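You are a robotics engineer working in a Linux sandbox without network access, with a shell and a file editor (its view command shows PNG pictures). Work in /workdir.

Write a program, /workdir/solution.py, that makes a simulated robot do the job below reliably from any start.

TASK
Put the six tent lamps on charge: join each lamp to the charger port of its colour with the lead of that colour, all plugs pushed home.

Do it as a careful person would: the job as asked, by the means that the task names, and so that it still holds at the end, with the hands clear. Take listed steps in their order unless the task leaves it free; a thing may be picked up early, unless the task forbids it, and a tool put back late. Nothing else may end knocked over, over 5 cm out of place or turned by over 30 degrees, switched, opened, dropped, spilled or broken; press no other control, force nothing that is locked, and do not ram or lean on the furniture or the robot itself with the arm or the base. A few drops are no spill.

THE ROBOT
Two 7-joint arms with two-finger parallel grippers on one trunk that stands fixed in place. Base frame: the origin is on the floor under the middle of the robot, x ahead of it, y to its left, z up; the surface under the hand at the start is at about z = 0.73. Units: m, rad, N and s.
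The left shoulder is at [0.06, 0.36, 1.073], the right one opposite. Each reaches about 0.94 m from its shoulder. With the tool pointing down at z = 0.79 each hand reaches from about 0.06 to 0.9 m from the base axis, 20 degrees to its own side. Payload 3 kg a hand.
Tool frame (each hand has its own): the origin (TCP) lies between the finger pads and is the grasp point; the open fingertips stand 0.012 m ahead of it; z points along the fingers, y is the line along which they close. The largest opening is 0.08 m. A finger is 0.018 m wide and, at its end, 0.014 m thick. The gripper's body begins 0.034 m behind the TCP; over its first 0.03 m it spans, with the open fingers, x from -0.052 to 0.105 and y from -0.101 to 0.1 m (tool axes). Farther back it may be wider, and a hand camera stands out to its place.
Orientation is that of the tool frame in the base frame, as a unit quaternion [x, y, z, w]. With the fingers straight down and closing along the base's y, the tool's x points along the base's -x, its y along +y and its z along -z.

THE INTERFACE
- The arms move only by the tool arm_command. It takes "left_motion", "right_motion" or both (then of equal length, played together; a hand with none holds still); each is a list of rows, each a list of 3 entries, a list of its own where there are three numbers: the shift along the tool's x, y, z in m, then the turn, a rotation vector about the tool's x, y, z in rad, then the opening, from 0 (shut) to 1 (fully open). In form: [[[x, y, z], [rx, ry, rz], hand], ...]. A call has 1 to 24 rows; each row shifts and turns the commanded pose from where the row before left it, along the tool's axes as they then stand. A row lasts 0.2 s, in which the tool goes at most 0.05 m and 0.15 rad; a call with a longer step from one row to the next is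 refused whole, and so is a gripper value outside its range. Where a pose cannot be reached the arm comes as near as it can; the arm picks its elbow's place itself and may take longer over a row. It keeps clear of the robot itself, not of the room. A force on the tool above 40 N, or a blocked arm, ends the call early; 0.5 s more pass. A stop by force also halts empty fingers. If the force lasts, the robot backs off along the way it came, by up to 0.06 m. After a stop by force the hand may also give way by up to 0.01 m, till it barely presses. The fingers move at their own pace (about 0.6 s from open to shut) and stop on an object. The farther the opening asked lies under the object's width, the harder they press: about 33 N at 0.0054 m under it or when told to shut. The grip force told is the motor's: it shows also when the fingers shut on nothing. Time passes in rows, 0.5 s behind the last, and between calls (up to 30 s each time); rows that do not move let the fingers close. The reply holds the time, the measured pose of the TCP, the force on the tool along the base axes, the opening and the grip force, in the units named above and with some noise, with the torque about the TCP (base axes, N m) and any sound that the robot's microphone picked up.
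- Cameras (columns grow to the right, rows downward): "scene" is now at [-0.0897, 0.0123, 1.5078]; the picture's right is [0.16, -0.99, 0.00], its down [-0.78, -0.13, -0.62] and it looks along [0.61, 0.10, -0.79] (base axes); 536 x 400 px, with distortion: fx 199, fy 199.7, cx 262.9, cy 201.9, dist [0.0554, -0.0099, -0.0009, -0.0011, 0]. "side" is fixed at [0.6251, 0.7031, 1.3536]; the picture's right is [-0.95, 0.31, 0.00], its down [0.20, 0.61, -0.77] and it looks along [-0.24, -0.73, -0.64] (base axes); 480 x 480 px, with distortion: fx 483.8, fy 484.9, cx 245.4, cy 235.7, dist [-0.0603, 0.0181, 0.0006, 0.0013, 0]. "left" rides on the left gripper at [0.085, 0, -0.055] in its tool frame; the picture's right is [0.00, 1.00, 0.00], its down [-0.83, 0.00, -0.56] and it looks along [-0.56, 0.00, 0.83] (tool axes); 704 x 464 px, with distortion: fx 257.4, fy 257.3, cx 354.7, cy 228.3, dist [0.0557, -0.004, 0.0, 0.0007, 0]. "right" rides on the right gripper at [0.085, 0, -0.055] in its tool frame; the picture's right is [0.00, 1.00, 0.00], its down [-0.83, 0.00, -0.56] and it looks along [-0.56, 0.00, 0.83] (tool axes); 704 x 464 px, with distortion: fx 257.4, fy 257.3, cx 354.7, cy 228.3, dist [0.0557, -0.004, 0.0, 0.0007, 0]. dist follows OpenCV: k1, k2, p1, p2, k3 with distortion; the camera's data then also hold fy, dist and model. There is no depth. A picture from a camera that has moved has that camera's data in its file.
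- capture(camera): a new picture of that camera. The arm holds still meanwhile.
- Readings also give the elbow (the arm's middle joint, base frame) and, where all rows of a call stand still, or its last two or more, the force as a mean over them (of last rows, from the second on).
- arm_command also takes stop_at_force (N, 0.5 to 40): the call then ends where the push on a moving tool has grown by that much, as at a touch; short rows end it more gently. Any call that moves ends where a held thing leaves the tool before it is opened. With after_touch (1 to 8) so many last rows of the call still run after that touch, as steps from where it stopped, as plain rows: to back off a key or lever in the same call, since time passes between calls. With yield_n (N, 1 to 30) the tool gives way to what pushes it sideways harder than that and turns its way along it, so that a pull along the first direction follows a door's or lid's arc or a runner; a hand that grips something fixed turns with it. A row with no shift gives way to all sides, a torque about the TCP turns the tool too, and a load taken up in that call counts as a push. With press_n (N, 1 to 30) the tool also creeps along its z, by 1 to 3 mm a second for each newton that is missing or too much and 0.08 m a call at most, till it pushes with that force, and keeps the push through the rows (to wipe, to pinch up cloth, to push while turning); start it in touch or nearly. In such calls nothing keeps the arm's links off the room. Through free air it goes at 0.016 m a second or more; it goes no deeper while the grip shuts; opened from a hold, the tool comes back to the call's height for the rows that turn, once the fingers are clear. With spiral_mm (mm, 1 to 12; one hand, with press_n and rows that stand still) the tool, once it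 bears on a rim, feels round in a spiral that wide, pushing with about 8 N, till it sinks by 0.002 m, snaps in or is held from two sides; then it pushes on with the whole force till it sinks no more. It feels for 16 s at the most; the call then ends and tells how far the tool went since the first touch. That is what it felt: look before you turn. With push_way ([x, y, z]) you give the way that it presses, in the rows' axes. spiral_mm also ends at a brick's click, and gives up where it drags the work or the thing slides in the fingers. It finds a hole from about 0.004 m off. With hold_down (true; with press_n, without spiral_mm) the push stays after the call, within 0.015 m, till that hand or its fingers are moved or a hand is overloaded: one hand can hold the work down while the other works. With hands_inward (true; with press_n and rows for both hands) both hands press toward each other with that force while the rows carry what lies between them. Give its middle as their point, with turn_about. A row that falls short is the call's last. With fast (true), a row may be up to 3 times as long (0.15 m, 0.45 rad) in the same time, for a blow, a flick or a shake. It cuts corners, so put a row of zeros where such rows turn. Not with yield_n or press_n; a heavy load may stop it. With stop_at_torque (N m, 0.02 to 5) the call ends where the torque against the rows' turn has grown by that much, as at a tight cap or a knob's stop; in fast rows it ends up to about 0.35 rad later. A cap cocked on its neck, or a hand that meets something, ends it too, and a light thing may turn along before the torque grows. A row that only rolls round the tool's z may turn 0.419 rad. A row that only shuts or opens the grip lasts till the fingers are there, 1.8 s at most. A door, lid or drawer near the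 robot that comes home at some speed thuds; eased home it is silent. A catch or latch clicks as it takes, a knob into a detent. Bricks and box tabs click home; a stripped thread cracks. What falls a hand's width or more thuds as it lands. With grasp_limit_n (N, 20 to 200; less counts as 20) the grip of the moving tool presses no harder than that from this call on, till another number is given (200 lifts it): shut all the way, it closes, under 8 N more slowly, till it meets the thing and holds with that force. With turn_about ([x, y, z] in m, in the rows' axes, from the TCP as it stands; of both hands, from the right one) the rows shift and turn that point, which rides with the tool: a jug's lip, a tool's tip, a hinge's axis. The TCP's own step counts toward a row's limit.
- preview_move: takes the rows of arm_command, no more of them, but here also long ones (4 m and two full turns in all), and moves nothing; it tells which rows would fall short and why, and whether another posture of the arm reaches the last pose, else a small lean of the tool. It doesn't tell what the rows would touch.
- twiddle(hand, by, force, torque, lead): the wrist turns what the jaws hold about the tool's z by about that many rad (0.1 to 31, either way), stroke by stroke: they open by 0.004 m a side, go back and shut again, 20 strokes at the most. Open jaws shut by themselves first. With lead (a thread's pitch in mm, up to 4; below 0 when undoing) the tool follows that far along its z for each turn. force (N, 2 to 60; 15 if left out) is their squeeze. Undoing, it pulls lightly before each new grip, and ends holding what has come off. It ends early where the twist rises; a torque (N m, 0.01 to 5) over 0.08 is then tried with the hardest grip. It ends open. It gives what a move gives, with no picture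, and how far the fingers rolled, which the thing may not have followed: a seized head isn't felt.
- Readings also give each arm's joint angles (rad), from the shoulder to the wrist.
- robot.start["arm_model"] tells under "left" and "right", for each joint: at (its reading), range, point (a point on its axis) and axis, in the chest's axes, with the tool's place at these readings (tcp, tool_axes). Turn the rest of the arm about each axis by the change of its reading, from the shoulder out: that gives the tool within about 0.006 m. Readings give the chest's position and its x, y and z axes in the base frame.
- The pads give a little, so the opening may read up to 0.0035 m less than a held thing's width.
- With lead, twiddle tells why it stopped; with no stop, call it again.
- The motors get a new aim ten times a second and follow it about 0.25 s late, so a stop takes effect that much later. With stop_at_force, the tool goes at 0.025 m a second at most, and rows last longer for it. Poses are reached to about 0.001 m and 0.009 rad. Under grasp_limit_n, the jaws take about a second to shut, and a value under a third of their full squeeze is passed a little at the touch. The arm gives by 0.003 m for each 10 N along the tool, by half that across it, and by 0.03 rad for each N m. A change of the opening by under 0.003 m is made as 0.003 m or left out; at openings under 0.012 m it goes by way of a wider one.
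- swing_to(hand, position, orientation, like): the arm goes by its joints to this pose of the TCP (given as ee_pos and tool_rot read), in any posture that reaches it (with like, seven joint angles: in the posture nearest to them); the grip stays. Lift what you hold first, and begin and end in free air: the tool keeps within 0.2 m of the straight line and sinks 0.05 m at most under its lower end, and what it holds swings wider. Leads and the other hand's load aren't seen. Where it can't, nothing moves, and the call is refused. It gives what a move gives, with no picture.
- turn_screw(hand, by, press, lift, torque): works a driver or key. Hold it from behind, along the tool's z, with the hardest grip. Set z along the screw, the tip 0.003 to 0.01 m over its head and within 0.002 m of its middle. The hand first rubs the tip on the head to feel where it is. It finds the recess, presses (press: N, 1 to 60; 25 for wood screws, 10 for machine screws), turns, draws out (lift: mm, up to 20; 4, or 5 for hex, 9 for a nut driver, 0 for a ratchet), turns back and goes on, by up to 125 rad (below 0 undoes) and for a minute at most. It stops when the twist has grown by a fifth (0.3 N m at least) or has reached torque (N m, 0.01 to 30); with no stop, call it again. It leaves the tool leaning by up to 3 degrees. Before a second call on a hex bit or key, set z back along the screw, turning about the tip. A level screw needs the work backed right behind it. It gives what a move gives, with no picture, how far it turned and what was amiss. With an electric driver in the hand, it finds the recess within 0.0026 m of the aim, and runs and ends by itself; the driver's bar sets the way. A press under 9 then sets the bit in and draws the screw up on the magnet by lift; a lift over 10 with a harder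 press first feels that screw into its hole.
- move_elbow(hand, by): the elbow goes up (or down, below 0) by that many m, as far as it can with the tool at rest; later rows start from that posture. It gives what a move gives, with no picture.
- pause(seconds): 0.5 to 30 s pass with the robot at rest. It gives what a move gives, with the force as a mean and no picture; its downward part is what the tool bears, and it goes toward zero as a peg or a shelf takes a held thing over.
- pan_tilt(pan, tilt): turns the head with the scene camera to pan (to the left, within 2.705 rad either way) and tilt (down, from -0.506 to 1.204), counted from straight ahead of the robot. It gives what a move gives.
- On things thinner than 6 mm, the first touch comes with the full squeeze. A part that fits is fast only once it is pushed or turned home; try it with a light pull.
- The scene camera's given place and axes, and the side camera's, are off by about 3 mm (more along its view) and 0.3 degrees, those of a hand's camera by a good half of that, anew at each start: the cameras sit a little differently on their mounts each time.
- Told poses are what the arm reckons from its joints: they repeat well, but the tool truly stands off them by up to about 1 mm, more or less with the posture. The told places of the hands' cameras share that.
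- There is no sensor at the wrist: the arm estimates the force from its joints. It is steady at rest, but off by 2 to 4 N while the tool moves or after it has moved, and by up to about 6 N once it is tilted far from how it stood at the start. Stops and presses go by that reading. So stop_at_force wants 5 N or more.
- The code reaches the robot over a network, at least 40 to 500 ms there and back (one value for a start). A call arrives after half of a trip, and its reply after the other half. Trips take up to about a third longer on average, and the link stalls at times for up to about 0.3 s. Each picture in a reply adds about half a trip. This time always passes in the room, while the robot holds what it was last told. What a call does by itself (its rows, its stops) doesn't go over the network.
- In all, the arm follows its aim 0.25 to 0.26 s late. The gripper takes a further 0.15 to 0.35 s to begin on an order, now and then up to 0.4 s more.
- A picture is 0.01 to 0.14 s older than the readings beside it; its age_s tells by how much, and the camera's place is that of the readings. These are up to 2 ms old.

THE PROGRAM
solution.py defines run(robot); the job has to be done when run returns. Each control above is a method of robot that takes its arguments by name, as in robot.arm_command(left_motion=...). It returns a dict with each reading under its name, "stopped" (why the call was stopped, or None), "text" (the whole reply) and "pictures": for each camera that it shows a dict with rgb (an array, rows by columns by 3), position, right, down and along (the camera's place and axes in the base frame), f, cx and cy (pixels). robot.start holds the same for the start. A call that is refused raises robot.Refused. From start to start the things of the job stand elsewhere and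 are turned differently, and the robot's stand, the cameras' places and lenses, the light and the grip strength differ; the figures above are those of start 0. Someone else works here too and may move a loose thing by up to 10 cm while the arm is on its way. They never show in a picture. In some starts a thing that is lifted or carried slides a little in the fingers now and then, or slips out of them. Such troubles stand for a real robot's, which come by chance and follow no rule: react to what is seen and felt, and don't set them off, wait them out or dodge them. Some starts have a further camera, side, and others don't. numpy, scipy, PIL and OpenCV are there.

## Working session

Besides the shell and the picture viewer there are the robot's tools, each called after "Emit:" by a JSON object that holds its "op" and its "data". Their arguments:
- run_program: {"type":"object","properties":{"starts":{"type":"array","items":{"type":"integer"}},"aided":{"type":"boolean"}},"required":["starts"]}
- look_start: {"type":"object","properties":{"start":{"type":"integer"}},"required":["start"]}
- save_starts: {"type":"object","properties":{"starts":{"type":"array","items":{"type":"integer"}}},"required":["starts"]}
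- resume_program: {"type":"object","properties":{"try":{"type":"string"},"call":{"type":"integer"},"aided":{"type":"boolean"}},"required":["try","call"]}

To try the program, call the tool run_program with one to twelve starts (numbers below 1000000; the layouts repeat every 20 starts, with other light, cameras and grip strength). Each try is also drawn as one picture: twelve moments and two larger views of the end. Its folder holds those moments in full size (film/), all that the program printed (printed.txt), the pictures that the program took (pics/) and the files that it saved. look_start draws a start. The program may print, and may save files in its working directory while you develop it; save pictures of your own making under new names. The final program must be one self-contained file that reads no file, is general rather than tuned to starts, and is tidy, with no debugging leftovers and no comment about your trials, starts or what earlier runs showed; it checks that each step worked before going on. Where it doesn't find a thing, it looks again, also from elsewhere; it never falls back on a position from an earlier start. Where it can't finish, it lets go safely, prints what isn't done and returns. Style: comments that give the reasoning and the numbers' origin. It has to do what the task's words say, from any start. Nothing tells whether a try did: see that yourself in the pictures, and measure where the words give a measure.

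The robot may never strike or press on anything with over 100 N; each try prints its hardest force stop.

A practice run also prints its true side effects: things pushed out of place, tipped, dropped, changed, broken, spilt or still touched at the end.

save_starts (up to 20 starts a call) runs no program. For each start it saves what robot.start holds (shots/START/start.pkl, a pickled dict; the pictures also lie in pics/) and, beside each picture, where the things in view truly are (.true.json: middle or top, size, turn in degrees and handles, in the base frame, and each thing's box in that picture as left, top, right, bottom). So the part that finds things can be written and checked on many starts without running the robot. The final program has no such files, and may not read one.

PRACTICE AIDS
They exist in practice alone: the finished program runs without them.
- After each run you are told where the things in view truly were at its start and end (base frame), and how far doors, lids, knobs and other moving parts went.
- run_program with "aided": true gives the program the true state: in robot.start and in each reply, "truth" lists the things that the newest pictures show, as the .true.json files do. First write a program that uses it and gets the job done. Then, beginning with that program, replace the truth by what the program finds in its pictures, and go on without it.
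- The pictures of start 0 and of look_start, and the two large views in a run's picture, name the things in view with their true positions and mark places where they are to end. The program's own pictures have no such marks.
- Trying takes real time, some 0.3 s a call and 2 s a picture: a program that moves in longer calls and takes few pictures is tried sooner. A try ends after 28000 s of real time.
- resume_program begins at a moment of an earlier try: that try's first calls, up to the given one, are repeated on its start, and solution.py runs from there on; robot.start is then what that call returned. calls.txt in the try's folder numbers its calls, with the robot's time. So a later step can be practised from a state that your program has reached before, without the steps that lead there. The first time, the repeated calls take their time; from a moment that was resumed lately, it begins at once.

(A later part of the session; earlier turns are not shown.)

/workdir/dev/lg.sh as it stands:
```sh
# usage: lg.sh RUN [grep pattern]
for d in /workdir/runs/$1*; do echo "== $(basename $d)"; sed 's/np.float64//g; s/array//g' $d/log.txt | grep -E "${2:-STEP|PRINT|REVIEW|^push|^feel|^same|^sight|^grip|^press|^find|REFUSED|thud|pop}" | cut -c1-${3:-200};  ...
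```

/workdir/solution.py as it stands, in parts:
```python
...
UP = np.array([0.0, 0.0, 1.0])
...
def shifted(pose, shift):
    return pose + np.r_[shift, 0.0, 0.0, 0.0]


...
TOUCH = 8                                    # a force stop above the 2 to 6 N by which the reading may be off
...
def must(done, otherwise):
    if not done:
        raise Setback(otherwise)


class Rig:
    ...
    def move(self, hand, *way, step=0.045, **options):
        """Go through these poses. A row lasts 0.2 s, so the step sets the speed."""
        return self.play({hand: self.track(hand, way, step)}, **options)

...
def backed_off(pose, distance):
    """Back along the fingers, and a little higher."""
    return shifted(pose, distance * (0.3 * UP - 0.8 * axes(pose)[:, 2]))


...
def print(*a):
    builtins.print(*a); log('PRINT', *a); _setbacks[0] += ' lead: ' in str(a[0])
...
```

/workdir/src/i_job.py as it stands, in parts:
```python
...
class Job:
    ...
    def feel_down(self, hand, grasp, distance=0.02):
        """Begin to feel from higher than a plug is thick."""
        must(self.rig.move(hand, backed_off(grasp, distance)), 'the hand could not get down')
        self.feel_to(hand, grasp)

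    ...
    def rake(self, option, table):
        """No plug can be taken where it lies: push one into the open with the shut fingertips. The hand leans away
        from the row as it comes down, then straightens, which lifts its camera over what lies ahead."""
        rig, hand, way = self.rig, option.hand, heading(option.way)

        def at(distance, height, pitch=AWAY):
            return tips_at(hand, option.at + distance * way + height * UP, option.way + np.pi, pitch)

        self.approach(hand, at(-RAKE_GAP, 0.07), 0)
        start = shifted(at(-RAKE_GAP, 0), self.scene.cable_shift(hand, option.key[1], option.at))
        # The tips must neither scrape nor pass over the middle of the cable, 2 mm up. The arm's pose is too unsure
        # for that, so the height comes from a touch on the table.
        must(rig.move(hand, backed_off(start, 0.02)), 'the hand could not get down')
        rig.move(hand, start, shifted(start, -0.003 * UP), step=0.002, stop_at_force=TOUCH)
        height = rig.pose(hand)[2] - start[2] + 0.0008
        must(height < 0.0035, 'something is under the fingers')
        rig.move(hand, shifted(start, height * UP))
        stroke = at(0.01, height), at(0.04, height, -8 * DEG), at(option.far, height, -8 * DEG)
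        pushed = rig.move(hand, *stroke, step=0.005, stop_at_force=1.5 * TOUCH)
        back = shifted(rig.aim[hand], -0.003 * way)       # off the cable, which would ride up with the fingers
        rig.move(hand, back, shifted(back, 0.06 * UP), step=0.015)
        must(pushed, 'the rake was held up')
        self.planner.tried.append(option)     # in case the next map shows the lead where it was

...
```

```bash
cd /workdir; p(){ sed -n "$2p" runs/028_start$1/log.txt | sed 's/np.float64//g; s/array//g' | cut -c1-330; echo; }; p 20 160,180; p 20 522,570; p 27 303,318; p 36 466,480
```

```text
   #126 t=229/502 l [0.4617 0.2492 0.7476 | -54 45 0] e[ 1.5 -1.5  1.6] F[2.0, -0.1, 3.2] w0.0192 q[ 0.3  0.6  0.1  2.1 -0.5  1.2 -0.2] {'stop_at_force': 8} 
   look left 127
same_plug [-0.9  0.3] 4 q0.92
   #128 t=231/511 l [0.4620 0.2497 0.7477 | -54 45 0] e[ 1.8 -1.   1.7] F[3.1, -0.3, 1.2] w0.0125 q[ 0.3  0.6  0.1  2.1 -0.5  1.2 -0.2]  
   #129 t=234/522 l [0.5125 0.1631 1.0695 | -0 -0 0] e[ 0.6  0.1 -0.5] F[-2.0, 2.4, -3.7] w0.0123 q[ 0.2 -0.2  0.2  2.3  0.   1.   0.4]  
   #130 t=236 move_elbow left el[0.04 0.14 1.31] q[-1.1 -0.8  1.3  2.2  0.8  1.3 -0.2] 
   #131 t=241/548 l [0.6191 0.3399 0.9438 | -0 -45 -0] e[ 0.1  0.7 -1.7] F[-2.2, 1.3, -2.3] w0.0123 q[-1.7 -0.7  1.8  2.4  2.2  0.4 -1.6]  
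   #132 t=242/553 l [0.6192 0.3389 0.9093 | -0 -45 -0] e[ 0.2 -0.3 -1.2] F[-2.9, 1.1, -3.9] w0.0123 q[-1.7 -0.8  1.9  2.3  2.3  0.5 -1.6]  
   look left 133
sight_hole ('lamp', 'yellow') True [0.  0.2 0. ] calls 2
INJECT slip before carry 24 from feel_for_hole g [0.6190 0.3392 0.9105 | 0 -45 0] call 133
   #134 t=244/558 l [0.6192 0.3390 0.9093 | -0 -45 -0] e[ 0.2 -0.2 -1.2] F[-2.7, 2.1, -3.4] w0.0224 q[-1.7 -0.8  1.9  2.3  2.3  0.5 -1.6]  
   #135 t=245/562 l [0.6192 0.3389 0.9092 | -0 -45 -0] e[ 0.2 -0.3 -1.3] F[-2.1, 2.1, -2.8] w0.0025 q[-1.7 -0.8  1.9  2.3  2.3  0.5 -1.6]  
   #136 t=247/567 l [0.6067 0.3440 0.8788 | 0 -46 0] e[-2.3  4.7 13.3] F[-1.9, -0.3, -3.4] w0.0025 q[-1.7 -0.9  1.9  2.4  2.4  0.5 -1.7]  ['stopped in row 3 (left hand): the force on the tool passed its limit at 48 N (the readings are from after the stop); the commanded pose is now the measured one']
PRINT yellow lead: the lead slipped out
   #137 t=248/570 l [0.6068 0.3433 0.8787 | 0 -46 0] e[ 0.1 -0.7 -0.1] F[-3.2, 2.3, -4.3] w0.0285 q[-1.7 -0.9  1.9  2.4  2.4  0.5 -1.7]  
   #138 t=250/577 l [0.6076 0.3430 1.0197 | 0 -46 0] e[ 0.9 -1.  -0.3] F[-3.6, 1.0, -3.7] w0.0285 q[-1.4 -0.5  1.6  2.4  1.9  0.2 -1.4]  
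   #139 t=254 swing_to left el[0.12 0.35 1.4 ] q[ 0.1 -0.1  0.   2.2  0.   1.2  0.1] ['heard: thud']
   #140 t=256 swing_to right el[ 0.16 -0.32  1.38] q[0.3 0.1 0.2 2.1 0.1 1.3 0.4] 
   #141 t=258/590 l [0.6606 0.2732 0.9876 | -0 14 -0] e[-1.1  0.1  1.5] F[-0.4, 1.3, -1.4] w0.0205 q[0.1 0.4 0.  1.7 0.  1.3 0.1]  
   #141 t=258/590 r [0.6619 -0.0864 0.9871 | 0 14 0] e[0.2 0.5 1. ] F[-0.1, 0.9, -0.8] w0.0198 q[0.3 0.6 0.1 1.4 0.1 1.4 0.4]  

   #408 t=766/1786 r [0.5756 -0.2672 0.9775 | 0 32 -0] e[ 0.1 -0.3 -0.8] F[-0.8, -0.2, 1.8] w0.0194 q[ 0.2  0.4 -0.   1.8  0.1  1.6  0.1]  
   look left 409
   look right 410
STEP rake left ('port', 'blue') cost 11.78 at [0.547 0.221] buried 2 0.65 lean 0 way -180 0.1 call 410
   #411 t=774/1802 r [0.4003 -0.5501 1.1001 | 0 20 0] e[ 0.3 -0.1  0.1] F[-1.2, -1.3, 0.4] w0.0194 q[-0.1 -0.3 -0.3  2.3 -0.2  1.5 -0.3]  
   #411 t=774/1802 l [0.5569 0.2224 0.8140 | -0 -21 0] e[ 0.2  1.3 -0.4] F[0.1, 0.9, -2.9] w0.0 q[ 0.5  0.4 -0.3  2.4 -1.  -0.1  1.2]  
   look left 412
   #413 t=776/1808 l [0.5517 0.2215 0.7655 | -0 -21 -0] e[0.  0.8 0.1] F[-2.4, 0.4, -2.1] w0.0 q[ 0.7  0.6 -0.6  2.4 -1.  -0.3  1.3]  
   #414 t=779/1820 l [0.5575 0.2214 0.7448 | -0 -21 0] e[0.1 0.7 3.4] F[-1.7, -0.4, -3.8] w0.0 q[ 0.7  0.7 -0.6  2.3 -0.9 -0.3  1.3] {'stop_at_force': 8} ["stopped in row 13 (left hand): the force on the tool changed by as much as was asked; the commanded pose now lies on the row's line, as far along as the tool got"]
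   #415 t=780/1823 l [0.5576 0.2213 0.7448 | 0 -21 -0] e[ 0.2  0.6 -0.8] F[-0.5, -0.7, -2.7] w0.0 q[ 0.7  0.7 -0.6  2.3 -0.9 -0.3  1.3]  
   #416 t=782/1833 l [0.5285 0.2218 0.7443 | 0 -15 -0] e[74.7  0.7 -0. ] F[-0.6, 2.3, -1.2] w0.0 q[ 0.4  0.6 -0.3  2.4 -1.1 -0.1  1.3] {'stop_at_force': 12.0} ["stopped in row 8 (left hand): the force on the tool changed by as much as was asked; the commanded pose now lies on the row's line, as far along as the tool got"]
   #417 t=784/1839 l [0.5333 0.2215 0.8045 | 0 -14 0] e[ 1.8 -0.3  0.2] F[-1.9, 2.4, -4.1] w0.0 q[ 0.1  0.4  0.   2.5 -0.9  0.1  1. ]  
PRINT blue lead: the rake was held up
   #418 t=785/1843 l [0.5335 0.2215 0.8046 | 0 -14 0] e[ 2.  -0.3  0.3] F[-2.1, 2.4, -3.9] w0.0279 q[ 0.1  0.4  0.   2.5 -0.9  0.1  1. ]  
   #419 t=788/1849 l [0.5349 0.2208 1.0206 | 0 -15 0] e[ 3.4 -1.   0.6] F[-1.1, 0.1, -3.3] w0.0279 q[-0.1 -0.2  0.4  2.5  0.   0.6  0.3]  
   #420 t=790 swing_to left el[0.12 0.35 1.4 ] q[ 0.  -0.1  0.   2.2  0.   1.2  0.1] 
   #421 t=792 swing_to right el[ 0.15 -0.32  1.38] q[0.3 0.1 0.2 2.1 0.1 1.3 0.4] 
   #422 t=794/1854 l [0.6611 0.2733 0.9870 | 0 14 -0] e[-0.6  0.2  0.9] F[0.8, 0.5, -3.1] w0.02 q[0.1 0.4 0.  1.7 0.  1.3 0.1]  
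   #422 t=794/1854 r [0.6617 -0.0868 0.9868 | -0 14 0] e[-0.   0.1  0.7] F[0.2, -1.6, 0.4] w0.0194 q[0.3 0.6 0.1 1.4 0.1 1.4 0.4]  
   look left 423
   look right 424
   #425 t=797/1858 l [0.6155 0.2928 0.9782 | 0 32 -0] e[-0.  -0.3 -0.1] F[-1.2, 0.9, -2.2] w0.02 q[0.1 0.5 0.  1.6 0.1 1.6 0.1]  
   #425 t=797/1858 r [0.6149 -0.1068 0.9783 | -0 32 -0] e[-0.6  0.1 -0. ] F[-0.5, -0.7, 1.1] w0.0194 q[0.3 0.6 0.1 1.4 0.1 1.7 0.4]  
   look left 426
   look right 427
STEP rake left ('port', 'blue') cost 10.15 at [0.517 0.219] buried 1 0.65 lean 0 way 178 0.08 call 427
   #428 t=802/1866 l [0.5264 0.2336 0.9782 | 0 32 -0] e[ 0.9  0.5 -0.1] F[0.9, -0.5, -2.4] w0.02 q[0.2 0.2 0.1 2.  0.1 1.5 0.2]  
   #428 t=802/1866 r [0.5264 -0.0468 0.9783 | -0 32 -0] e[ 0.9  0.1 -0. ] F[-0.7, -0.6, 0.9] w0.0194 q[0.4 0.4 0.2 1.7 0.2 1.5 0.5]  
   look left 429
   look right 430
STEP rake left ('port', 'blue') cost 10.15 at [0.517 0.225] buried 1 0.68 lean 0 way 178 0.08 call 430
   #431 t=809/1876 l [0.5755 0.4531 0.9779 | 0 32 0] e[-0.  -0.  -0.4] F[1.5, 1.9, -2.3] w0.02 q[-0.   0.4 -0.1  1.8 -0.   1.6 -0.1]  
   #431 t=809/1876 r [0.5765 -0.2672 0.9782 | -0 32 -0] e[ 1.  -0.3 -0.1] F[-1.7, -0.5, 1.4] w0.0194 q[0.1 0.4 0.  1.8 0.1 1.6 0.1]  
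   look left 432
   look right 433
STEP rake left ('port', 'blue') cost 10.15 at [0.517 0.225] buried 1 0.69 lean 0 way 178 0.08 call 433
   #434 t=816/1886 r [0.4009 -0.5500 1.0998 | 0 20 0] e[ 0.9  0.  -0.2] F[-0.4, -0.4, 0.4] w0.0194 q[-0.2 -0.3 -0.3  2.3 -0.2  1.5 -0.3]  
   #434 t=816/1886 l [0.5272 0.2244 0.8143 | -2 -21 -0] e[ 0.2 -0.6 -0.1] F[0.2, 1.0, -0.8] w0.0 q[ 0.4  0.4 -0.3  2.4 -1.5 -0.1  1.6]  
   look left 435
   #436 t=817/1889 l [0.5215 0.2237 0.7652 | -2 -21 -0] e[ 0.6  0.4 -0.2] F[-0.5, 0.6, -2.3] w0.0 q[ 0.1  0.5  0.1  2.3 -2.   0.1  2.1]  
   #437 t=820/1896 l [0.5270 0.2220 0.7446 | -2 -21 0] e[ 0.4 -1.1  3.2] F[-1.6, 1.3, -3.3] w0.0066 q[-0.2  0.6  0.4  2.3 -2.   0.2  1.9] {'stop_at_force': 8} ['stopped in row 13 (left hand): the force on the tool passed its limit at 40 N (the readings are from after the stop); the commanded pose is now the measured one']
   #438 t=821/1897 l [0.5265 0.2232 0.7457 | -2 -21 -0] e[-0.1  0.1  0.3] F[-0.7, 1.1, -3.1] w0.0 q[-0.2  0.6  0.4  2.3 -2.   0.2  1.9]  
   #439 t=826/1904 l [0.4437 0.2285 0.7442 | -2 -8 -0] e[-0.5  0.6  0.1] F[0.3, 2.0, -1.5] w0.0 q[-0.3  0.5  0.4  2.5 -1.6  0.2  1.5] {'stop_at_force': 12.0} 
   #440 t=827/1906 l [0.4468 0.2292 0.8040 | -2 -8 -0] e[-0.4  1.4 -0.1] F[-0.2, 1.0, -2.6] w0.0 q[-0.5  0.3  0.6  2.7 -1.1  0.2  1.1]  
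   #441 t=828/1907 l [0.4467 0.2287 0.8041 | -2 -8 -0] e[-0.5  0.9 -0. ] F[0.6, 0.5, -0.6] w0.0279 q[-0.5  0.3  0.6  2.7 -1.1  0.2  1.1]  
   #442 t=832/1909 l [0.4475 0.2298 1.0198 | -2 -8 -0] e[ 0.3  2.  -0.2] F[1.0, 0.6, -2.2] w0.0279 q[-0.4 -0.6  0.8  2.7  0.5  0.8 -0.1]  
   #443 t=835 swing_to left el[0.12 0.36 1.4 ] q[ 0.1 -0.1 -0.   2.2  0.   1.3  0.1] 
   #444 t=837 swing_to right el[ 0.15 -0.32  1.38] q[0.2 0.1 0.2 2.1 0.1 1.3 0.4] 
   #445 t=839/1913 l [0.6147 0.2929 0.9783 | 0 32 -0] e[-0.8 -0.2 -0. ] F[1.7, -0.1, -1.7] w0.02 q[ 0.1  0.5 -0.   1.6  0.1  1.6  0.1]  

   #238 t=460/983 r [0.6736 -0.2097 0.9778 | -0 32 0] e[ 0.1 -0.4 -0.5] F[-1.0, 0.1, -0.9] w0.02 q[0.2 0.7 0.  1.2 0.1 1.8 0.2]  
   look left 239
   look right 240
STEP rake right ('port', 'red') cost 3.03 at [ 0.647 -0.079] buried 0 1.00 lean 0 way -178 0.1 call 240
   #241 t=470/1003 l [0.3991 0.5504 1.0986 | -0 20 -0] e[-0.9  0.4 -1.4] F[0.5, -2.0, -0.9] w0.0194 q[-0.2 -0.3 -0.2  2.3 -0.2  1.5 -0.4]  
   #241 t=470/1003 r [0.6573 -0.0776 0.8138 | 2 -21 0] e[ 0.5  0.6 -0.6] F[-0.5, -2.2, -0.3] w0.0 q[ 0.6  0.6 -0.1  2.  -0.4  0.2  0.8]  
   look right 242
   #243 t=471/1008 r [0.6497 -0.0782 0.7651 | 2 -21 -0] e[ 0.  -0.6 -0.3] F[0.3, -1.9, -0.2] w0.0 q[ 0.6  0.7 -0.2  2.  -0.4  0.1  0.8]  
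   #244 t=474/1014 r [0.6552 -0.0772 0.7446 | 2 -21 0] e[-0.2  0.2  3.2] F[-0.2, -1.4, -0.4] w0.0008 q[ 0.6  0.8 -0.2  1.9 -0.4  0.1  0.8] {'stop_at_force': 8} ['stopped in row 12 (right hand): the force on the tool passed its limit at 40 N (the readings are from after the stop); the commanded pose is now the measured one']
   #245 t=475/1015 r [0.6553 -0.0777 0.7457 | 2 -21 0] e[-0.1 -0.3  0.3] F[0.1, -0.5, -0.1] w0.0 q[ 0.6  0.8 -0.2  1.9 -0.4  0.1  0.8]  
   #246 t=480/1028 r [0.5537 -0.0831 0.7442 | 3 -8 0] e[-0.4 -0.8  0.1] F[1.1, -1.2, 0.3] w0.0 q[ 0.5  0.6  0.   2.2 -0.3  0.2  0.7] {'stop_at_force': 12.0} 
   #247 t=482/1032 r [0.5565 -0.0821 0.8039 | 3 -8 0] e[-0.6  0.  -0.2] F[1.4, -1.4, 1.1] w0.0 q[ 0.4  0.5  0.1  2.2 -0.3  0.3  0.7]  
   #248 t=484/1035 r [0.5568 -0.0822 0.8050 | 2 -8 0] e[-0.3 -0.1  0.9] F[0.6, -0.7, -0.2] w0.0281 q[ 0.4  0.5  0.1  2.2 -0.3  0.3  0.7]  
   #249 t=486/1037 r [0.5568 -0.0818 1.0201 | 3 -8 0] e[-0.3  0.3  0.1] F[0.0, -0.6, -1.3] w0.0281 q[ 0.4  0.1  0.1  2.2 -0.1  0.8  0.5]  
   #250 t=487 swing_to right el[ 0.21 -0.33  1.36] q[0.2 0.2 0.  1.8 0.1 1.3 0.2] 
   #251 t=490 swing_to left el[0.21 0.33 1.36] q[0.1 0.2 0.1 1.8 0.  1.3 0.2] 

   #367 t=687/1526 l [0.6618 0.1457 0.9786 | -0 32 0] e[0.5 0.6 0.3] F[0.5, 0.4, -0.1] w0.0194 q[0.3 0.8 0.  1.1 0.1 1.8 0.3]  
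   #367 t=687/1526 r [0.6707 -0.2590 0.9787 | -0 32 0] e[ 0.  -0.7  0.4] F[0.1, -0.2, -0.5] w0.0194 q[0.1 0.7 0.1 1.3 0.  1.7 0.2]  
   look left 368
   look right 369
STEP move_lead right ('port', 'orange') cost 3.73 at [ 0.569 -0.483] buried 0 1.00 lean 0 call 369
   #370 t=695/1540 l [0.4006 0.5489 1.1002 | 0 20 0] e[ 0.6 -1.1  0.2] F[-0.2, 1.8, -0.7] w0.0194 q[-0.1 -0.3 -0.3  2.3 -0.2  1.5 -0.3]  
   #370 t=695/1540 r [0.5745 -0.4828 0.8129 | 5 -12 -0] e[-0.3 -0.5 -0.2] F[-0.2, 0.4, 1.5] w0.0284 q[-0.2  0.4  0.   2.4  0.3  0.2 -0.6]  
   look right 371
   #372 t=696/1543 r [0.5742 -0.4848 0.7647 | 5 -12 -0] e[-0.3  0.2 -0.1] F[0.3, 0.6, 3.5] w0.0284 q[-0.3  0.5  0.1  2.4  0.3  0.1 -0.6]  
   #373 t=699/1546 r [0.5778 -0.4852 0.7438 | 5 -12 -0] e[ 0.  -0.4  0.7] F[-1.8, -1.3, 5.1] w0.0284 q[-0.3  0.6  0.1  2.3  0.3  0.  -0.6] {'stop_at_force': 8} 
   #374 t=700/1548 r [0.5778 -0.4853 0.7441 | 5 -12 -0] e[ 0.  -0.5  1. ] F[-0.8, 1.2, 2.9] w0.0022 q[-0.3  0.6  0.1  2.3  0.3  0.  -0.6]  ['stopped in row 1 (right hand): the force on the tool passed its limit at 40 N (the readings are from after the stop); the commanded pose is now the measured one']
   #375 t=701/1550 r [0.5778 -0.4853 0.7442 | 5 -12 -0] e[0.  0.  0.1] F[-0.7, 1.4, 2.2] w0.0022 q[-0.3  0.6  0.1  2.3  0.3  0.  -0.6]  
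   #376 t=702/1553 r [0.5777 -0.4852 0.8631 | 5 -12 -0] e[-0.1  0.1 -1. ] F[0.4, -0.4, -0.2] w0.0022 q[-0.2  0.3 -0.   2.4  0.2  0.3 -0.5]  
   #377 t=708/1564 r [0.5129 -0.0179 1.0773 | -0 -0 -0] e[ 0.2  0.4 -0.2] F[-1.1, -1.2, 0.0] w0.0022 q[ 0.4  0.1  0.3  2.  -0.   1.1  0.7]  
   #378 t=710/1570 r [0.5133 -0.0178 1.0173 | -0 -0 -0] e[ 0.6  0.5 -0.2] F[-1.6, 0.0, 1.8] w0.0022 q[ 0.4  0.1  0.3  2.1 -0.   1.   0.7]  
```

```bash
cd /workdir; python3 - <<'E'
import re
p='src/i_job.py'
s=open(p).read()
old="""        # for that, so the height comes from a touch on the table.
        must(rig.move(hand, backed_off(start, 0.02)), 'the hand could not get down')
        rig.move(hand, start, shifted(start, -0.003 * UP), step=0.002, stop_at_force=TOUCH)
"""
new="""        # for that, so the height comes from a touch on the table: a slow one, as both are hard.
        self.feel_down(hand, shifted(start, 0.002 * UP))
        rig.move(hand, shifted(start, -0.002 * UP), step=0.0004, stop_at_force=TOUCH)
"""
assert old in s
open(p,'w').write(s.replace(old,new))
E
cat src/[a-y]_*.py > solution.py
python3 - <<'E'
import ast,collections
src=open('/workdir/solution.py').read()
t=ast.parse(src)
loads=collections.Counter()
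for n in ast.walk(t):
    if isinstance(n,ast.Name) and isinstance(n.ctx,ast.Load): loads[n.id]+=1
    if isinstance(n,ast.Attribute) and isinstance(n.ctx,ast.Load): loads[n.attr]+=1
    if isinstance(n,ast.Constant) and isinstance(n.value,str): loads[n.value]+=1
for n in ast.walk(t):
    if isinstance(n,(ast.FunctionDef,ast.ClassDef)) and not loads[n.name] and not n.name.startswith('__'): print('unused def',n.name)
    if isinstance(n,ast.Name) and isinstance(n.ctx,ast.Store) and not loads[n.id] and n.id!='_': print('unused name',n.id,n.lineno)
    if isinstance(n,ast.Attribute) and isinstance(n.ctx,ast.Store) and not loads[n.attr]: print('unused attr',n.attr,n.lineno)
    if isinstance(n,ast.FunctionDef):
        used={m.id for m in ast.walk(n) if isinstance(m,ast.Name) and isinstance(m.ctx,ast.Load)}
        for a in n.args.args:
            if a.arg not in used and a.arg!='self': print('unused arg',n.name,a.arg)
        for m in ast.walk(n):
            if isinstance(m,ast.Name) and isinstance(m.ctx,ast.Store) and m.id not in used and m.id!='_': print('unused local',n.name,m.id)
    if isinstance(n,ast.Call) and getattr(n.func,'id','')=='Record':
        for k in n.keywords:
            if not loads[k.arg]: print('unused field',k.arg)
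E
wc solution.py; awk 'length>120' solution.py; grep -n -i -E "slips =|MAX_SETBACKS|debug|pickle|open\(" solution.py; python3 -c "import solution"
```

```text
unused def run
unused arg rake table
unused arg press_again table
 1535 10991 84869 solution.py
```

Emit:
{"op": "run_program", "data": {"starts": [100,101,102,103,104,105,106,107,108,109,110,111]}}

```text
start 100: the program ran to its end; ended at 889 s after 447 calls; force stops 0; side effects: none; picture: runs/029_start100/film.png
truly, at the start (base frame, m): red lead middle [0.539, -0.05, 0.733]; red plug middle [0.534, 0.084, 0.736], turned 53.0 degrees; red plug middle [0.568, 0.082, 0.736], turned 122.0 degrees; yellow lead middle [0.377, 0.317, 0.733]; yellow plug middle [0.39, 0.183, 0.736], turned 154.0 degrees; yellow plug middle [0.423, 0.191, 0.736], turned 155.0 degrees; green lead middle [0.388, -0.038, 0.733]; green plug middle [0.385, 0.096, 0.736], turned 76.0 degrees; green plug middle [0.418, 0.093, 0.736], turned 104.0 degrees; blue lead middle [0.56, 0.311, 0.733]; blue plug middle [0.544, 0.179, 0.736], turned 22.0 degrees; blue plug middle [0.572, 0.177, 0.736], turned 9.0 degrees; orange lead middle [0.501, -0.172, 0.733]; orange plug middle [0.474, -0.04, 0.736], turned 105.0 degrees; orange plug middle [0.508, -0.038, 0.737], turned -84.0 degrees; white lead middle [0.508, 0.312, 0.733]
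truly, at the end (base frame, m): red lead middle [0.675, 0.29, 0.847]; red plug middle [0.634, 0.148, 0.814], turned 1.0 degrees; red plug middle [0.629, 0.412, 0.838], turned -180.0 degrees; yellow lead middle [0.688, 0.202, 0.83]; yellow plug middle [0.629, 0.34, 0.838], turned 0.0 degrees; yellow plug middle [0.632, 0.076, 0.814], turned -179.0 degrees; green lead middle [0.689, 0.236, 0.814]; green plug middle [0.635, 0.184, 0.814], turned 1.0 degrees; green plug middle [0.629, 0.267, 0.838], turned -180.0 degrees; blue lead middle [0.687, 0.009, 0.826]; blue plug middle [0.632, 0.111, 0.814], turned -179.0 degrees; blue plug middle [0.629, -0.068, 0.838], turned -91.0 degrees; orange lead middle [0.701, -0.059, 0.821]; orange plug middle [0.629, 0.004, 0.814], turned 0.0 degrees; orange plug middle [0.629, -0.14, 0.838], turned 180.0 degrees; white lead middle [0.666, -0.116, 0.829]
All six lamps are on charge.

start 101: the program ran to its end; ended at 743 s after 395 calls; force stops 0; side effects: none; picture: runs/029_start101/film.png
truly, at the start (base frame, m): red lead middle [0.466, -0.209, 0.733]; red plug middle [0.482, -0.076, 0.736], turned 81.0 degrees; red plug middle [0.515, -0.084, 0.736], turned 45.0 degrees; yellow lead middle [0.298, 0.302, 0.728]; yellow plug middle [0.336, 0.173, 0.736], turned -124.0 degrees; yellow plug middle [0.367, 0.187, 0.736], turned -160.0 degrees; green lead middle [0.412, -0.082, 0.737]; green plug middle [0.343, 0.031, 0.736], turned 93.0 degrees; green plug middle [0.375, 0.043, 0.736], turned -70.0 degrees; blue lead middle [0.482, 0.282, 0.733]; blue plug middle [0.483, 0.148, 0.736], turned 112.0 degrees; blue plug middle [0.516, 0.153, 0.736], turned 78.0 degrees; orange lead middle [0.411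, -0.159, 0.733]; orange plug middle [0.402, -0.025, 0.736], turned -70.0 degrees; orange plug middle [0.436, -0.027, 0.736], turned 86.0 degrees; white lead middle [0.429, 0.175, 0.733]
truly, at the end (base frame, m): red lead middle [0.625, 0.247, 0.857]; red plug middle [0.583, 0.106, 0.814], turned 0.0 degrees; red plug middle [0.579, 0.361, 0.838], turned 179.0 degrees; yellow lead middle [0.641, 0.16, 0.822]; yellow plug middle [0.579, 0.034, 0.814], turned -180.0 degrees; yellow plug middle [0.581, 0.289, 0.838], turned 0.0 degrees; green lead middle [0.641, 0.166, 0.839]; green plug middle [0.585, 0.142, 0.814], turned 0.0 degrees; green plug middle [0.58, 0.218, 0.838], turned 179.0 degrees; blue lead middle [0.633, -0.045, 0.851]; blue plug middle [0.581, 0.07, 0.814], turned -180.0 degrees; blue plug middle [0.58, -0.118, 0.838], turned 0.0 degrees; orange lead middle [0.637, -0.099, 0.822]; orange plug middle [0.576, -0.038, 0.814], turned 0.0 degrees; orange plug middle [0.58, -0.19, 0.838], turned 179.0 degrees; white lead middle [0.616, -0.15, 0.818]
All six lamps are on charge.

start 102: the program ran to its end; ended at 824 s after 451 calls; force stops 1, the hardest at 40 N; side effects: none; picture: runs/029_start102/film.png
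truly, at the start (base frame, m): red lead middle [0.708, -0.139, 0.733]; red plug middle [0.681, -0.008, 0.736], turned 123.0 degrees; red plug middle [0.715, -0.005, 0.736], turned 60.0 degrees; yellow lead middle [0.57, 0.23, 0.733]; yellow plug middle [0.55, 0.098, 0.736], turned -124.0 degrees; yellow plug middle [0.584, 0.097, 0.736], turned 91.0 degrees; green lead middle [0.578, -0.18, 0.734]; green plug middle [0.532, -0.053, 0.736], turned 101.0 degrees; green plug middle [0.564, -0.048, 0.736], turned 76.0 degrees; blue lead middle [0.696, 0.242, 0.733]; blue plug middle [0.679, 0.109, 0.736], turned -93.0 degrees; blue plug middle [0.713, 0.109, 0.736], turned -80.0 degrees; orange lead middle [0.558, -0.198, 0.733]; orange plug middle [0.622, -0.081, 0.737], turned -119.0 degrees; orange plug middle [0.65, -0.1, 0.736], turned 27.0 degrees; white lead middle [0.586, 0.292, 0.734]
truly, at the end (base frame, m): red lead middle [0.843, 0.23, 0.836]; red plug middle [0.781, 0.362, 0.838], turned 180.0 degrees; red plug middle [0.775, 0.096, 0.814], turned 0.0 degrees; yellow lead middle [0.808, 0.156, 0.844]; yellow plug middle [0.78, 0.29, 0.838], turned -1.0 degrees; yellow plug middle [0.776, 0.025, 0.814], turned 180.0 degrees; green lead middle [0.85, 0.158, 0.822]; green plug middle [0.775, 0.132, 0.814], turned 0.0 degrees; green plug middle [0.781, 0.218, 0.838], turned -91.0 degrees; blue lead middle [0.83, -0.051, 0.848]; blue plug middle [0.776, 0.06, 0.814], turned 179.0 degrees; blue plug middle [0.78, -0.117, 0.838], turned 0.0 degrees; orange lead middle [0.853, -0.111, 0.83]; orange plug middle [0.778, -0.048, 0.814], turned 1.0 degrees; orange plug middle [0.78, -0.19, 0.838], turned 178.0 degrees; white lead middle [0.812, -0.164, 0.821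]
All six lamps are on charge.

start 103: the program ran to its end; ended at 848 s after 392 calls; force stops 0; side effects: none; picture: runs/029_start103/film.png
truly, at the start (base frame, m): red lead middle [0.554, -0.158, 0.733]; red plug middle [0.539, -0.028, 0.736], turned 124.0 degrees; red plug middle [0.572, -0.023, 0.736], turned 76.0 degrees; yellow lead middle [0.381, 0.208, 0.733]; yellow plug middle [0.38, 0.074, 0.736], turned 98.0 degrees; yellow plug middle [0.414, 0.078, 0.736], turned 144.0 degrees; green lead middle [0.388, -0.146, 0.733]; green plug middle [0.385, -0.012, 0.736], turned 75.0 degrees; green plug middle [0.419, -0.015, 0.736], turned 103.0 degrees; blue lead middle [0.518, 0.263, 0.733]; blue plug middle [0.531, 0.13, 0.736], turned -177.0 degrees; blue plug middle [0.564, 0.137, 0.736], turned 80.0 degrees; orange lead middle [0.455, -0.199, 0.733]; orange plug middle [0.458, -0.065, 0.736], turned 89.0 degrees; orange plug middle [0.492, -0.07, 0.736], turned 127.0 degrees; white lead middle [0.518, 0.186, 0.736]
truly, at the end (base frame, m): red lead middle [0.657, 0.257, 0.846]; red plug middle [0.628, 0.104, 0.814], turned 0.0 degrees; red plug middle [0.63, 0.362, 0.838], turned -180.0 degrees; yellow lead middle [0.69, 0.149, 0.829]; yellow plug middle [0.629, 0.032, 0.814], turned 180.0 degrees; yellow plug middle [0.63, 0.29, 0.838], turned 0.0 degrees; green lead middle [0.69, 0.192, 0.815]; green plug middle [0.628, 0.14, 0.814], turned 0.0 degrees; green plug middle [0.63, 0.218, 0.838], turned -179.0 degrees; blue lead middle [0.694, -0.006, 0.828]; blue plug middle [0.628, 0.068, 0.814], turned -180.0 degrees; blue plug middle [0.63, -0.118, 0.838], turned 0.0 degrees; orange lead middle [0.697, -0.114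, 0.811]; orange plug middle [0.629, -0.04, 0.814], turned 0.0 degrees; orange plug middle [0.631, -0.19, 0.838], turned 180.0 degrees; white lead middle [0.663, -0.148, 0.833]
All six lamps are on charge.

start 104: the program ran to its end; ended at 760 s after 399 calls; force stops 0; side effects: none; picture: runs/029_start104/film.png
truly, at the start (base frame, m): red lead middle [0.56, -0.073, 0.733]; red plug middle [0.539, 0.059, 0.736], turned 121.0 degrees; red plug middle [0.573, 0.06, 0.736], turned 58.0 degrees; yellow lead middle [0.423, 0.387, 0.735]; yellow plug middle [0.389, 0.263, 0.736], turned -15.0 degrees; yellow plug middle [0.423, 0.249, 0.736], turned -72.0 degrees; green lead middle [0.389, -0.057, 0.733]; green plug middle [0.384, 0.077, 0.736], turned 76.0 degrees; green plug middle [0.417, 0.074, 0.736], turned 104.0 degrees; blue lead middle [0.526, 0.288, 0.733]; blue plug middle [0.54, 0.155, 0.736], turned 105.0 degrees; blue plug middle [0.573, 0.163, 0.736], turned 96.0 degrees; orange lead middle [0.485, -0.093, 0.733]; orange plug middle [0.462, 0.039, 0.736], turned 100.0 degrees; orange plug middle [0.496, 0.041, 0.736], turned 138.0 degrees; white lead middle [0.45, 0.353, 0.733]
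truly, at the end (base frame, m): red lead middle [0.674, 0.296, 0.84]; red plug middle [0.63, 0.154, 0.814], turned 1.0 degrees; red plug middle [0.63, 0.412, 0.838], turned 90.0 degrees; yellow lead middle [0.68, 0.226, 0.843]; yellow plug middle [0.63, 0.34, 0.838], turned 0.0 degrees; yellow plug middle [0.63, 0.082, 0.814], turned -179.0 degrees; green lead middle [0.688, 0.233, 0.814]; green plug middle [0.63, 0.19, 0.814], turned 0.0 degrees; green plug middle [0.63, 0.268, 0.838], turned -180.0 degrees; blue lead middle [0.676, 0.031, 0.852]; blue plug middle [0.63, 0.118, 0.814], turned -179.0 degrees; blue plug middle [0.63, -0.068, 0.838], turned 1.0 degrees; orange lead middle [0.677, -0.083, 0.811]; orange plug middle [0.63, 0.01, 0.814], turned 0.0 degrees; orange plug middle [0.63, -0.14, 0.838], turned 180.0 degrees; white lead middle [0.655, -0.101, 0.837]
All six lamps are on charge.

start 105: the program ran to its end; ended at 761 s after 421 calls; force stops 0; side effects: none; picture: runs/029_start105/film.png
truly, at the start (base frame, m): red lead middle [0.543, -0.24, 0.733]; red plug middle [0.528, -0.107, 0.736], turned 118.0 degrees; red plug middle [0.562, -0.107, 0.736], turned 55.0 degrees; yellow lead middle [0.45, 0.16, 0.735]; yellow plug middle [0.394, 0.066, 0.736], turned -167.0 degrees; yellow plug middle [0.415, 0.015, 0.736], turned -48.0 degrees; green lead middle [0.367, -0.269, 0.732]; green plug middle [0.38, -0.135, 0.736], turned 4.0 degrees; green plug middle [0.413, -0.142, 0.736], turned -13.0 degrees; blue lead middle [0.536, 0.147, 0.733]; blue plug middle [0.528, 0.014, 0.736], turned -69.0 degrees; blue plug middle [0.562, 0.014, 0.736], turned 92.0 degrees; orange lead middle [0.467, -0.204, 0.733]; orange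 plug middle [0.433, -0.074, 0.736], turned 104.0 degrees; orange plug middle [0.467, -0.07, 0.736], turned 142.0 degrees; white lead middle [0.474, 0.143, 0.734]
truly, at the end (base frame, m): red lead middle [0.677, 0.145, 0.838]; red plug middle [0.628, 0.008, 0.814], turned 0.0 degrees; red plug middle [0.63, 0.262, 0.838], turned -180.0 degrees; yellow lead middle [0.687, 0.049, 0.83]; yellow plug middle [0.626, -0.064, 0.814], turned -180.0 degrees; yellow plug middle [0.63, 0.19, 0.838], turned 0.0 degrees; green lead middle [0.689, 0.087, 0.81]; green plug middle [0.63, 0.119, 0.838], turned -180.0 degrees; green plug middle [0.629, 0.044, 0.814], turned 1.0 degrees; blue lead middle [0.679, -0.145, 0.851]; blue plug middle [0.627, -0.028, 0.814], turned -180.0 degrees; blue plug middle [0.63, -0.218, 0.838], turned 1.0 degrees; orange lead middle [0.695, -0.21, 0.814]; orange plug middle [0.624, -0.135, 0.814], turned 0.0 degrees; orange plug middle [0.631, -0.29, 0.838], turned -179.0 degrees; white lead middle [0.669, -0.242, 0.829]
red lead: the rake was held up
All six lamps are on charge.

start 106: the program ran to its end; ended at 819 s after 440 calls; force stops 0; side effects: none; picture: runs/029_start106/film.png
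truly, at the start (base frame, m): red lead middle [0.641, -0.142, 0.733]; red plug middle [0.64, -0.009, 0.736], turned 115.0 degrees; red plug middle [0.672, -0.012, 0.736], turned 156.0 degrees; yellow lead middle [0.507, 0.137, 0.733]; yellow plug middle [0.486, 0.004, 0.736], turned 78.0 degrees; yellow plug middle [0.52, 0.003, 0.736], turned 119.0 degrees; green lead middle [0.566, -0.276, 0.733]; green plug middle [0.503, -0.154, 0.736], turned 111.0 degrees; green plug middle [0.536, -0.147, 0.736], turned -50.0 degrees; blue lead middle [0.62, 0.221, 0.733]; blue plug middle [0.636, 0.089, 0.736], turned -96.0 degrees; blue plug middle [0.669, 0.095, 0.736], turned 102.0 degrees; orange lead middle [0.598, -0.209, 0.734]; orange plug middle [0.565, -0.081, 0.736], turned -16.0 degrees; orange plug middle [0.598, -0.073, 0.736], turned -42.0 degrees; white lead middle [0.538, 0.145, 0.743]
truly, at the end (base frame, m): red lead middle [0.772, 0.19, 0.853]; red plug middle [0.73, 0.054, 0.814], turned 1.0 degrees; red plug middle [0.73, 0.312, 0.838], turned -180.0 degrees; yellow lead middle [0.764, 0.107, 0.849]; yellow plug middle [0.73, 0.24, 0.838], turned 0.0 degrees; yellow plug middle [0.73, -0.018, 0.814], turned -179.0 degrees; green lead middle [0.786, 0.127, 0.816]; green plug middle [0.73, 0.09, 0.814], turned 1.0 degrees; green plug middle [0.73, 0.168, 0.838], turned 91.0 degrees; blue lead middle [0.787, -0.092, 0.851]; blue plug middle [0.73, 0.018, 0.814], turned 180.0 degrees; blue plug middle [0.73, -0.168, 0.838], turned 0.0 degrees; orange lead middle [0.764, -0.115, 0.869]; orange plug middle [0.73, -0.09, 0.814], turned 0.0 degrees; orange plug middle [0.731, -0.24, 0.838], turned 1.0 degrees; white lead middle [0.775, -0.176, 0.816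]
white lead: the plug is not where it was
All six lamps are on charge.

start 107: the program ran to its end; ended at 790 s after 420 calls; force stops 0; side effects: none; picture: runs/029_start107/film.png
truly, at the start (base frame, m): red lead middle [0.665, -0.145, 0.733]; red plug middle [0.636, -0.019, 0.736], turned 140.0 degrees; red plug middle [0.669, -0.009, 0.736], turned 82.0 degrees; yellow lead middle [0.501, 0.197, 0.733]; yellow plug middle [0.476, 0.066, 0.736], turned 87.0 degrees; yellow plug middle [0.509, 0.063, 0.736], turned 134.0 degrees; green lead middle [0.505, -0.215, 0.733]; green plug middle [0.483, -0.083, 0.736], turned 84.0 degrees; green plug middle [0.517, -0.082, 0.736], turned 111.0 degrees; blue lead middle [0.651, 0.262, 0.733]; blue plug middle [0.631, 0.134, 0.736], turned -92.0 degrees; blue plug middle [0.661, 0.126, 0.736], turned 77.0 degrees; orange lead middle [0.558, -0.141, 0.733]; orange plug middle [0.539, -0.006, 0.736], turned 101.0 degrees; orange plug middle [0.572, -0.012, 0.736], turned 83.0 degrees; white lead middle [0.578, 0.192, 0.733]
truly, at the end (base frame, m): red lead middle [0.713, 0.213, 0.838]; red plug middle [0.73, 0.054, 0.814], turned 0.0 degrees; red plug middle [0.73, 0.312, 0.838], turned -179.0 degrees; yellow lead middle [0.792, 0.105, 0.826]; yellow plug middle [0.73, -0.018, 0.814], turned 180.0 degrees; yellow plug middle [0.73, 0.24, 0.838], turned 0.0 degrees; green lead middle [0.799, 0.148, 0.823]; green plug middle [0.73, 0.09, 0.814], turned 0.0 degrees; green plug middle [0.731, 0.168, 0.838], turned 180.0 degrees; blue lead middle [0.783, -0.096, 0.853]; blue plug middle [0.73, 0.018, 0.814], turned 180.0 degrees; blue plug middle [0.73, -0.168, 0.838], turned 0.0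 degrees; orange lead middle [0.773, -0.179, 0.815]; orange plug middle [0.73, -0.24, 0.838], turned 180.0 degrees; orange plug middle [0.73, -0.09, 0.814], turned -1.0 degrees; white lead middle [0.776, -0.2, 0.839]
white lead: something is under the fingers
All six lamps are on charge.

start 108: the program ran to its end; ended at 911 s after 505 calls; force stops 0; side effects: none; picture: runs/029_start108/film.png
truly, at the start (base frame, m): red lead middle [0.703, -0.188, 0.733]; red plug middle [0.686, -0.058, 0.736], turned 122.0 degrees; red plug middle [0.72, -0.053, 0.736], turned 76.0 degrees; yellow lead middle [0.529, 0.186, 0.733]; yellow plug middle [0.529, 0.052, 0.736], turned 98.0 degrees; yellow plug middle [0.563, 0.056, 0.736], turned 145.0 degrees; green lead middle [0.595, -0.26, 0.733]; green plug middle [0.558, -0.131, 0.736], turned 91.0 degrees; green plug middle [0.592, -0.126, 0.736], turned 113.0 degrees; blue lead middle [0.678, 0.18, 0.733]; blue plug middle [0.686, 0.046, 0.736], turned 115.0 degrees; blue plug middle [0.719, 0.052, 0.736], turned 81.0 degrees; orange lead middle [0.612, -0.177, 0.733]; orange plug middle [0.593, -0.048, 0.736], turned 30.0 degrees; orange plug middle [0.627, -0.046, 0.736], turned 86.0 degrees; white lead middle [0.581, 0.239, 0.733]
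truly, at the end (base frame, m): red lead middle [0.836, 0.177, 0.825]; red plug middle [0.781, 0.054, 0.814], turned 0.0 degrees; red plug middle [0.781, 0.312, 0.838], turned 179.0 degrees; yellow lead middle [0.841, 0.102, 0.823]; yellow plug middle [0.78, -0.018, 0.814], turned -179.0 degrees; yellow plug middle [0.78, 0.239, 0.838], turned 0.0 degrees; green lead middle [0.838, 0.145, 0.811]; green plug middle [0.78, 0.168, 0.838], turned -179.0 degrees; green plug middle [0.78, 0.09, 0.814], turned 0.0 degrees; blue lead middle [0.84, -0.072, 0.814]; blue plug middle [0.781, 0.018, 0.814], turned -179.0 degrees; blue plug middle [0.78, -0.168, 0.838], turned -90.0 degrees; orange lead middle [0.842, -0.184, 0.811]; orange plug middle [0.78, -0.09, 0.814], turned 0.0 degrees; orange plug middle [0.78, -0.239, 0.838], turned -179.0 degrees; white lead middle [0.811, -0.207, 0.832]
All six lamps are on charge.

start 109: the program ran to its end; ended at 685 s after 389 calls; force stops 0; side effects: none; picture: runs/029_start109/film.png
truly, at the start (base frame, m): red lead middle [0.582, -0.136, 0.733]; red plug middle [0.597, -0.006, 0.736], turned -108.0 degrees; red plug middle [0.623, -0.007, 0.736], turned 81.0 degrees; yellow lead middle [0.477, 0.259, 0.733]; yellow plug middle [0.449, 0.127, 0.736], turned 134.0 degrees; yellow plug middle [0.483, 0.126, 0.736], turned -178.0 degrees; green lead middle [0.415, -0.231, 0.732]; green plug middle [0.439, -0.098, 0.736], turned -22.0 degrees; green plug middle [0.471, -0.109, 0.736], turned -21.0 degrees; blue lead middle [0.599, 0.22, 0.733]; blue plug middle [0.59, 0.086, 0.736], turned 108.0 degrees; blue plug middle [0.624, 0.088, 0.736], turned 74.0 degrees; orange lead middle [0.552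, -0.176, 0.733]; orange plug middle [0.518, -0.039, 0.736], turned 74.0 degrees; orange plug middle [0.547, -0.052, 0.736], turned 18.0 degrees; white lead middle [0.488, 0.183, 0.733]
truly, at the end (base frame, m): red lead middle [0.721, 0.262, 0.841]; red plug middle [0.685, 0.113, 0.814], turned 0.0 degrees; red plug middle [0.68, 0.362, 0.838], turned -180.0 degrees; yellow lead middle [0.747, 0.157, 0.828]; yellow plug middle [0.683, 0.041, 0.814], turned -178.0 degrees; yellow plug middle [0.68, 0.29, 0.838], turned 0.0 degrees; green lead middle [0.741, 0.205, 0.816]; green plug middle [0.686, 0.149, 0.814], turned 0.0 degrees; green plug middle [0.68, 0.218, 0.838], turned -180.0 degrees; blue lead middle [0.731, -0.044, 0.851]; blue plug middle [0.685, 0.077, 0.814], turned 180.0 degrees; blue plug middle [0.679, -0.117, 0.838], turned 0.0 degrees; orange lead middle [0.73, -0.113, 0.809]; orange plug middle [0.681, -0.031, 0.814], turned 0.0 degrees; orange plug middle [0.679, -0.19, 0.838], turned -90.0 degrees; white lead middle [0.709, -0.158, 0.821]
All six lamps are on charge.

start 110: the program ran to its end; ended at 1047 s after 487 calls; force stops 0; side effects: none; picture: runs/029_start110/film.png
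truly, at the start (base frame, m): red lead middle [0.496, -0.142, 0.733]; red plug middle [0.479, -0.009, 0.736], turned -111.0 degrees; red plug middle [0.513, -0.009, 0.736], turned -64.0 degrees; yellow lead middle [0.3, 0.304, 0.732]; yellow plug middle [0.336, 0.176, 0.736], turned 103.0 degrees; yellow plug middle [0.366, 0.187, 0.736], turned -76.0 degrees; green lead middle [0.354, -0.161, 0.733]; green plug middle [0.333, -0.028, 0.736], turned 83.0 degrees; green plug middle [0.367, -0.027, 0.736], turned 111.0 degrees; blue lead middle [0.496, 0.242, 0.733]; blue plug middle [0.479, 0.109, 0.736], turned -93.0 degrees; blue plug middle [0.513, 0.109, 0.736], turned -80.0 degrees; orange lead middle [0.435, -0.099, 0.733]; orange plug middle [0.414, 0.034, 0.736], turned 99.0 degrees; orange plug middle [0.448, 0.035, 0.736], turned 137.0 degrees; white lead middle [0.348, 0.226, 0.734]
truly, at the end (base frame, m): red lead middle [0.622, 0.245, 0.84]; red plug middle [0.578, 0.112, 0.814], turned 1.0 degrees; red plug middle [0.58, 0.362, 0.838], turned 179.0 degrees; yellow lead middle [0.593, 0.204, 0.845]; yellow plug middle [0.58, 0.29, 0.838], turned 180.0 degrees; yellow plug middle [0.574, 0.04, 0.814], turned -91.0 degrees; green lead middle [0.627, 0.183, 0.812]; green plug middle [0.581, 0.148, 0.814], turned -1.0 degrees; green plug middle [0.58, 0.219, 0.838], turned 179.0 degrees; blue lead middle [0.599, -0.059, 0.832]; blue plug middle [0.576, 0.076, 0.814], turned 180.0 degrees; blue plug middle [0.58, -0.118, 0.838], turned 1.0 degrees; orange lead middle [0.645, -0.107, 0.817]; orange plug middle [0.569, -0.032, 0.814], turned 0.0 degrees; orange plug middle [0.579, -0.19, 0.838], turned 178.0 degrees; white lead middle [0.625, -0.14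, 0.823]
yellow lead: the plug sits wrongly in the fingers
yellow lead: the pin did not find the hole
All six lamps are on charge.

start 111: the program ran to its end; ended at 732 s after 404 calls; force stops 0; side effects: none; picture: runs/029_start111/film.png
truly, at the start (base frame, m): red lead middle [0.6, -0.286, 0.733]; red plug middle [0.58, -0.155, 0.736], turned 119.0 degrees; red plug middle [0.614, -0.151, 0.736], turned 77.0 degrees; yellow lead middle [0.508, 0.244, 0.733]; yellow plug middle [0.461, 0.119, 0.736], turned 78.0 degrees; yellow plug middle [0.494, 0.111, 0.736], turned 124.0 degrees; green lead middle [0.465, -0.306, 0.733]; green plug middle [0.447, -0.172, 0.736], turned 82.0 degrees; green plug middle [0.481, -0.172, 0.736], turned 14.0 degrees; blue lead middle [0.6, 0.108, 0.733]; blue plug middle [0.582, -0.026, 0.736], turned 104.0 degrees; blue plug middle [0.616, -0.026, 0.736], turned 70.0 degrees; orange lead middle [0.516, -0.223, 0.733]; orange plug middle [0.509, -0.089, 0.736], turned 77.0 degrees; orange plug middle [0.543, -0.092, 0.736], turned 171.0 degrees; white lead middle [0.511, 0.118, 0.733]
truly, at the end (base frame, m): red lead middle [0.651, 0.167, 0.833]; red plug middle [0.68, 0.004, 0.814], turned 0.0 degrees; red plug middle [0.68, 0.261, 0.838], turned 179.0 degrees; yellow lead middle [0.729, 0.053, 0.853]; yellow plug middle [0.681, 0.189, 0.838], turned 0.0 degrees; yellow plug middle [0.68, -0.068, 0.814], turned -179.0 degrees; green lead middle [0.74, 0.092, 0.816]; green plug middle [0.68, 0.04, 0.814], turned 1.0 degrees; green plug middle [0.679, 0.118, 0.838], turned 179.0 degrees; blue lead middle [0.741, -0.128, 0.854]; blue plug middle [0.68, -0.032, 0.814], turned 180.0 degrees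; blue plug middle [0.68, -0.218, 0.838], turned 0.0 degrees; orange lead middle [0.724, -0.218, 0.817]; orange plug middle [0.68, -0.14, 0.814], turned 0.0 degrees; orange plug middle [0.68, -0.289, 0.838], turned -180.0 degrees; white lead middle [0.712, -0.245, 0.81]
All six lamps are on charge.
```

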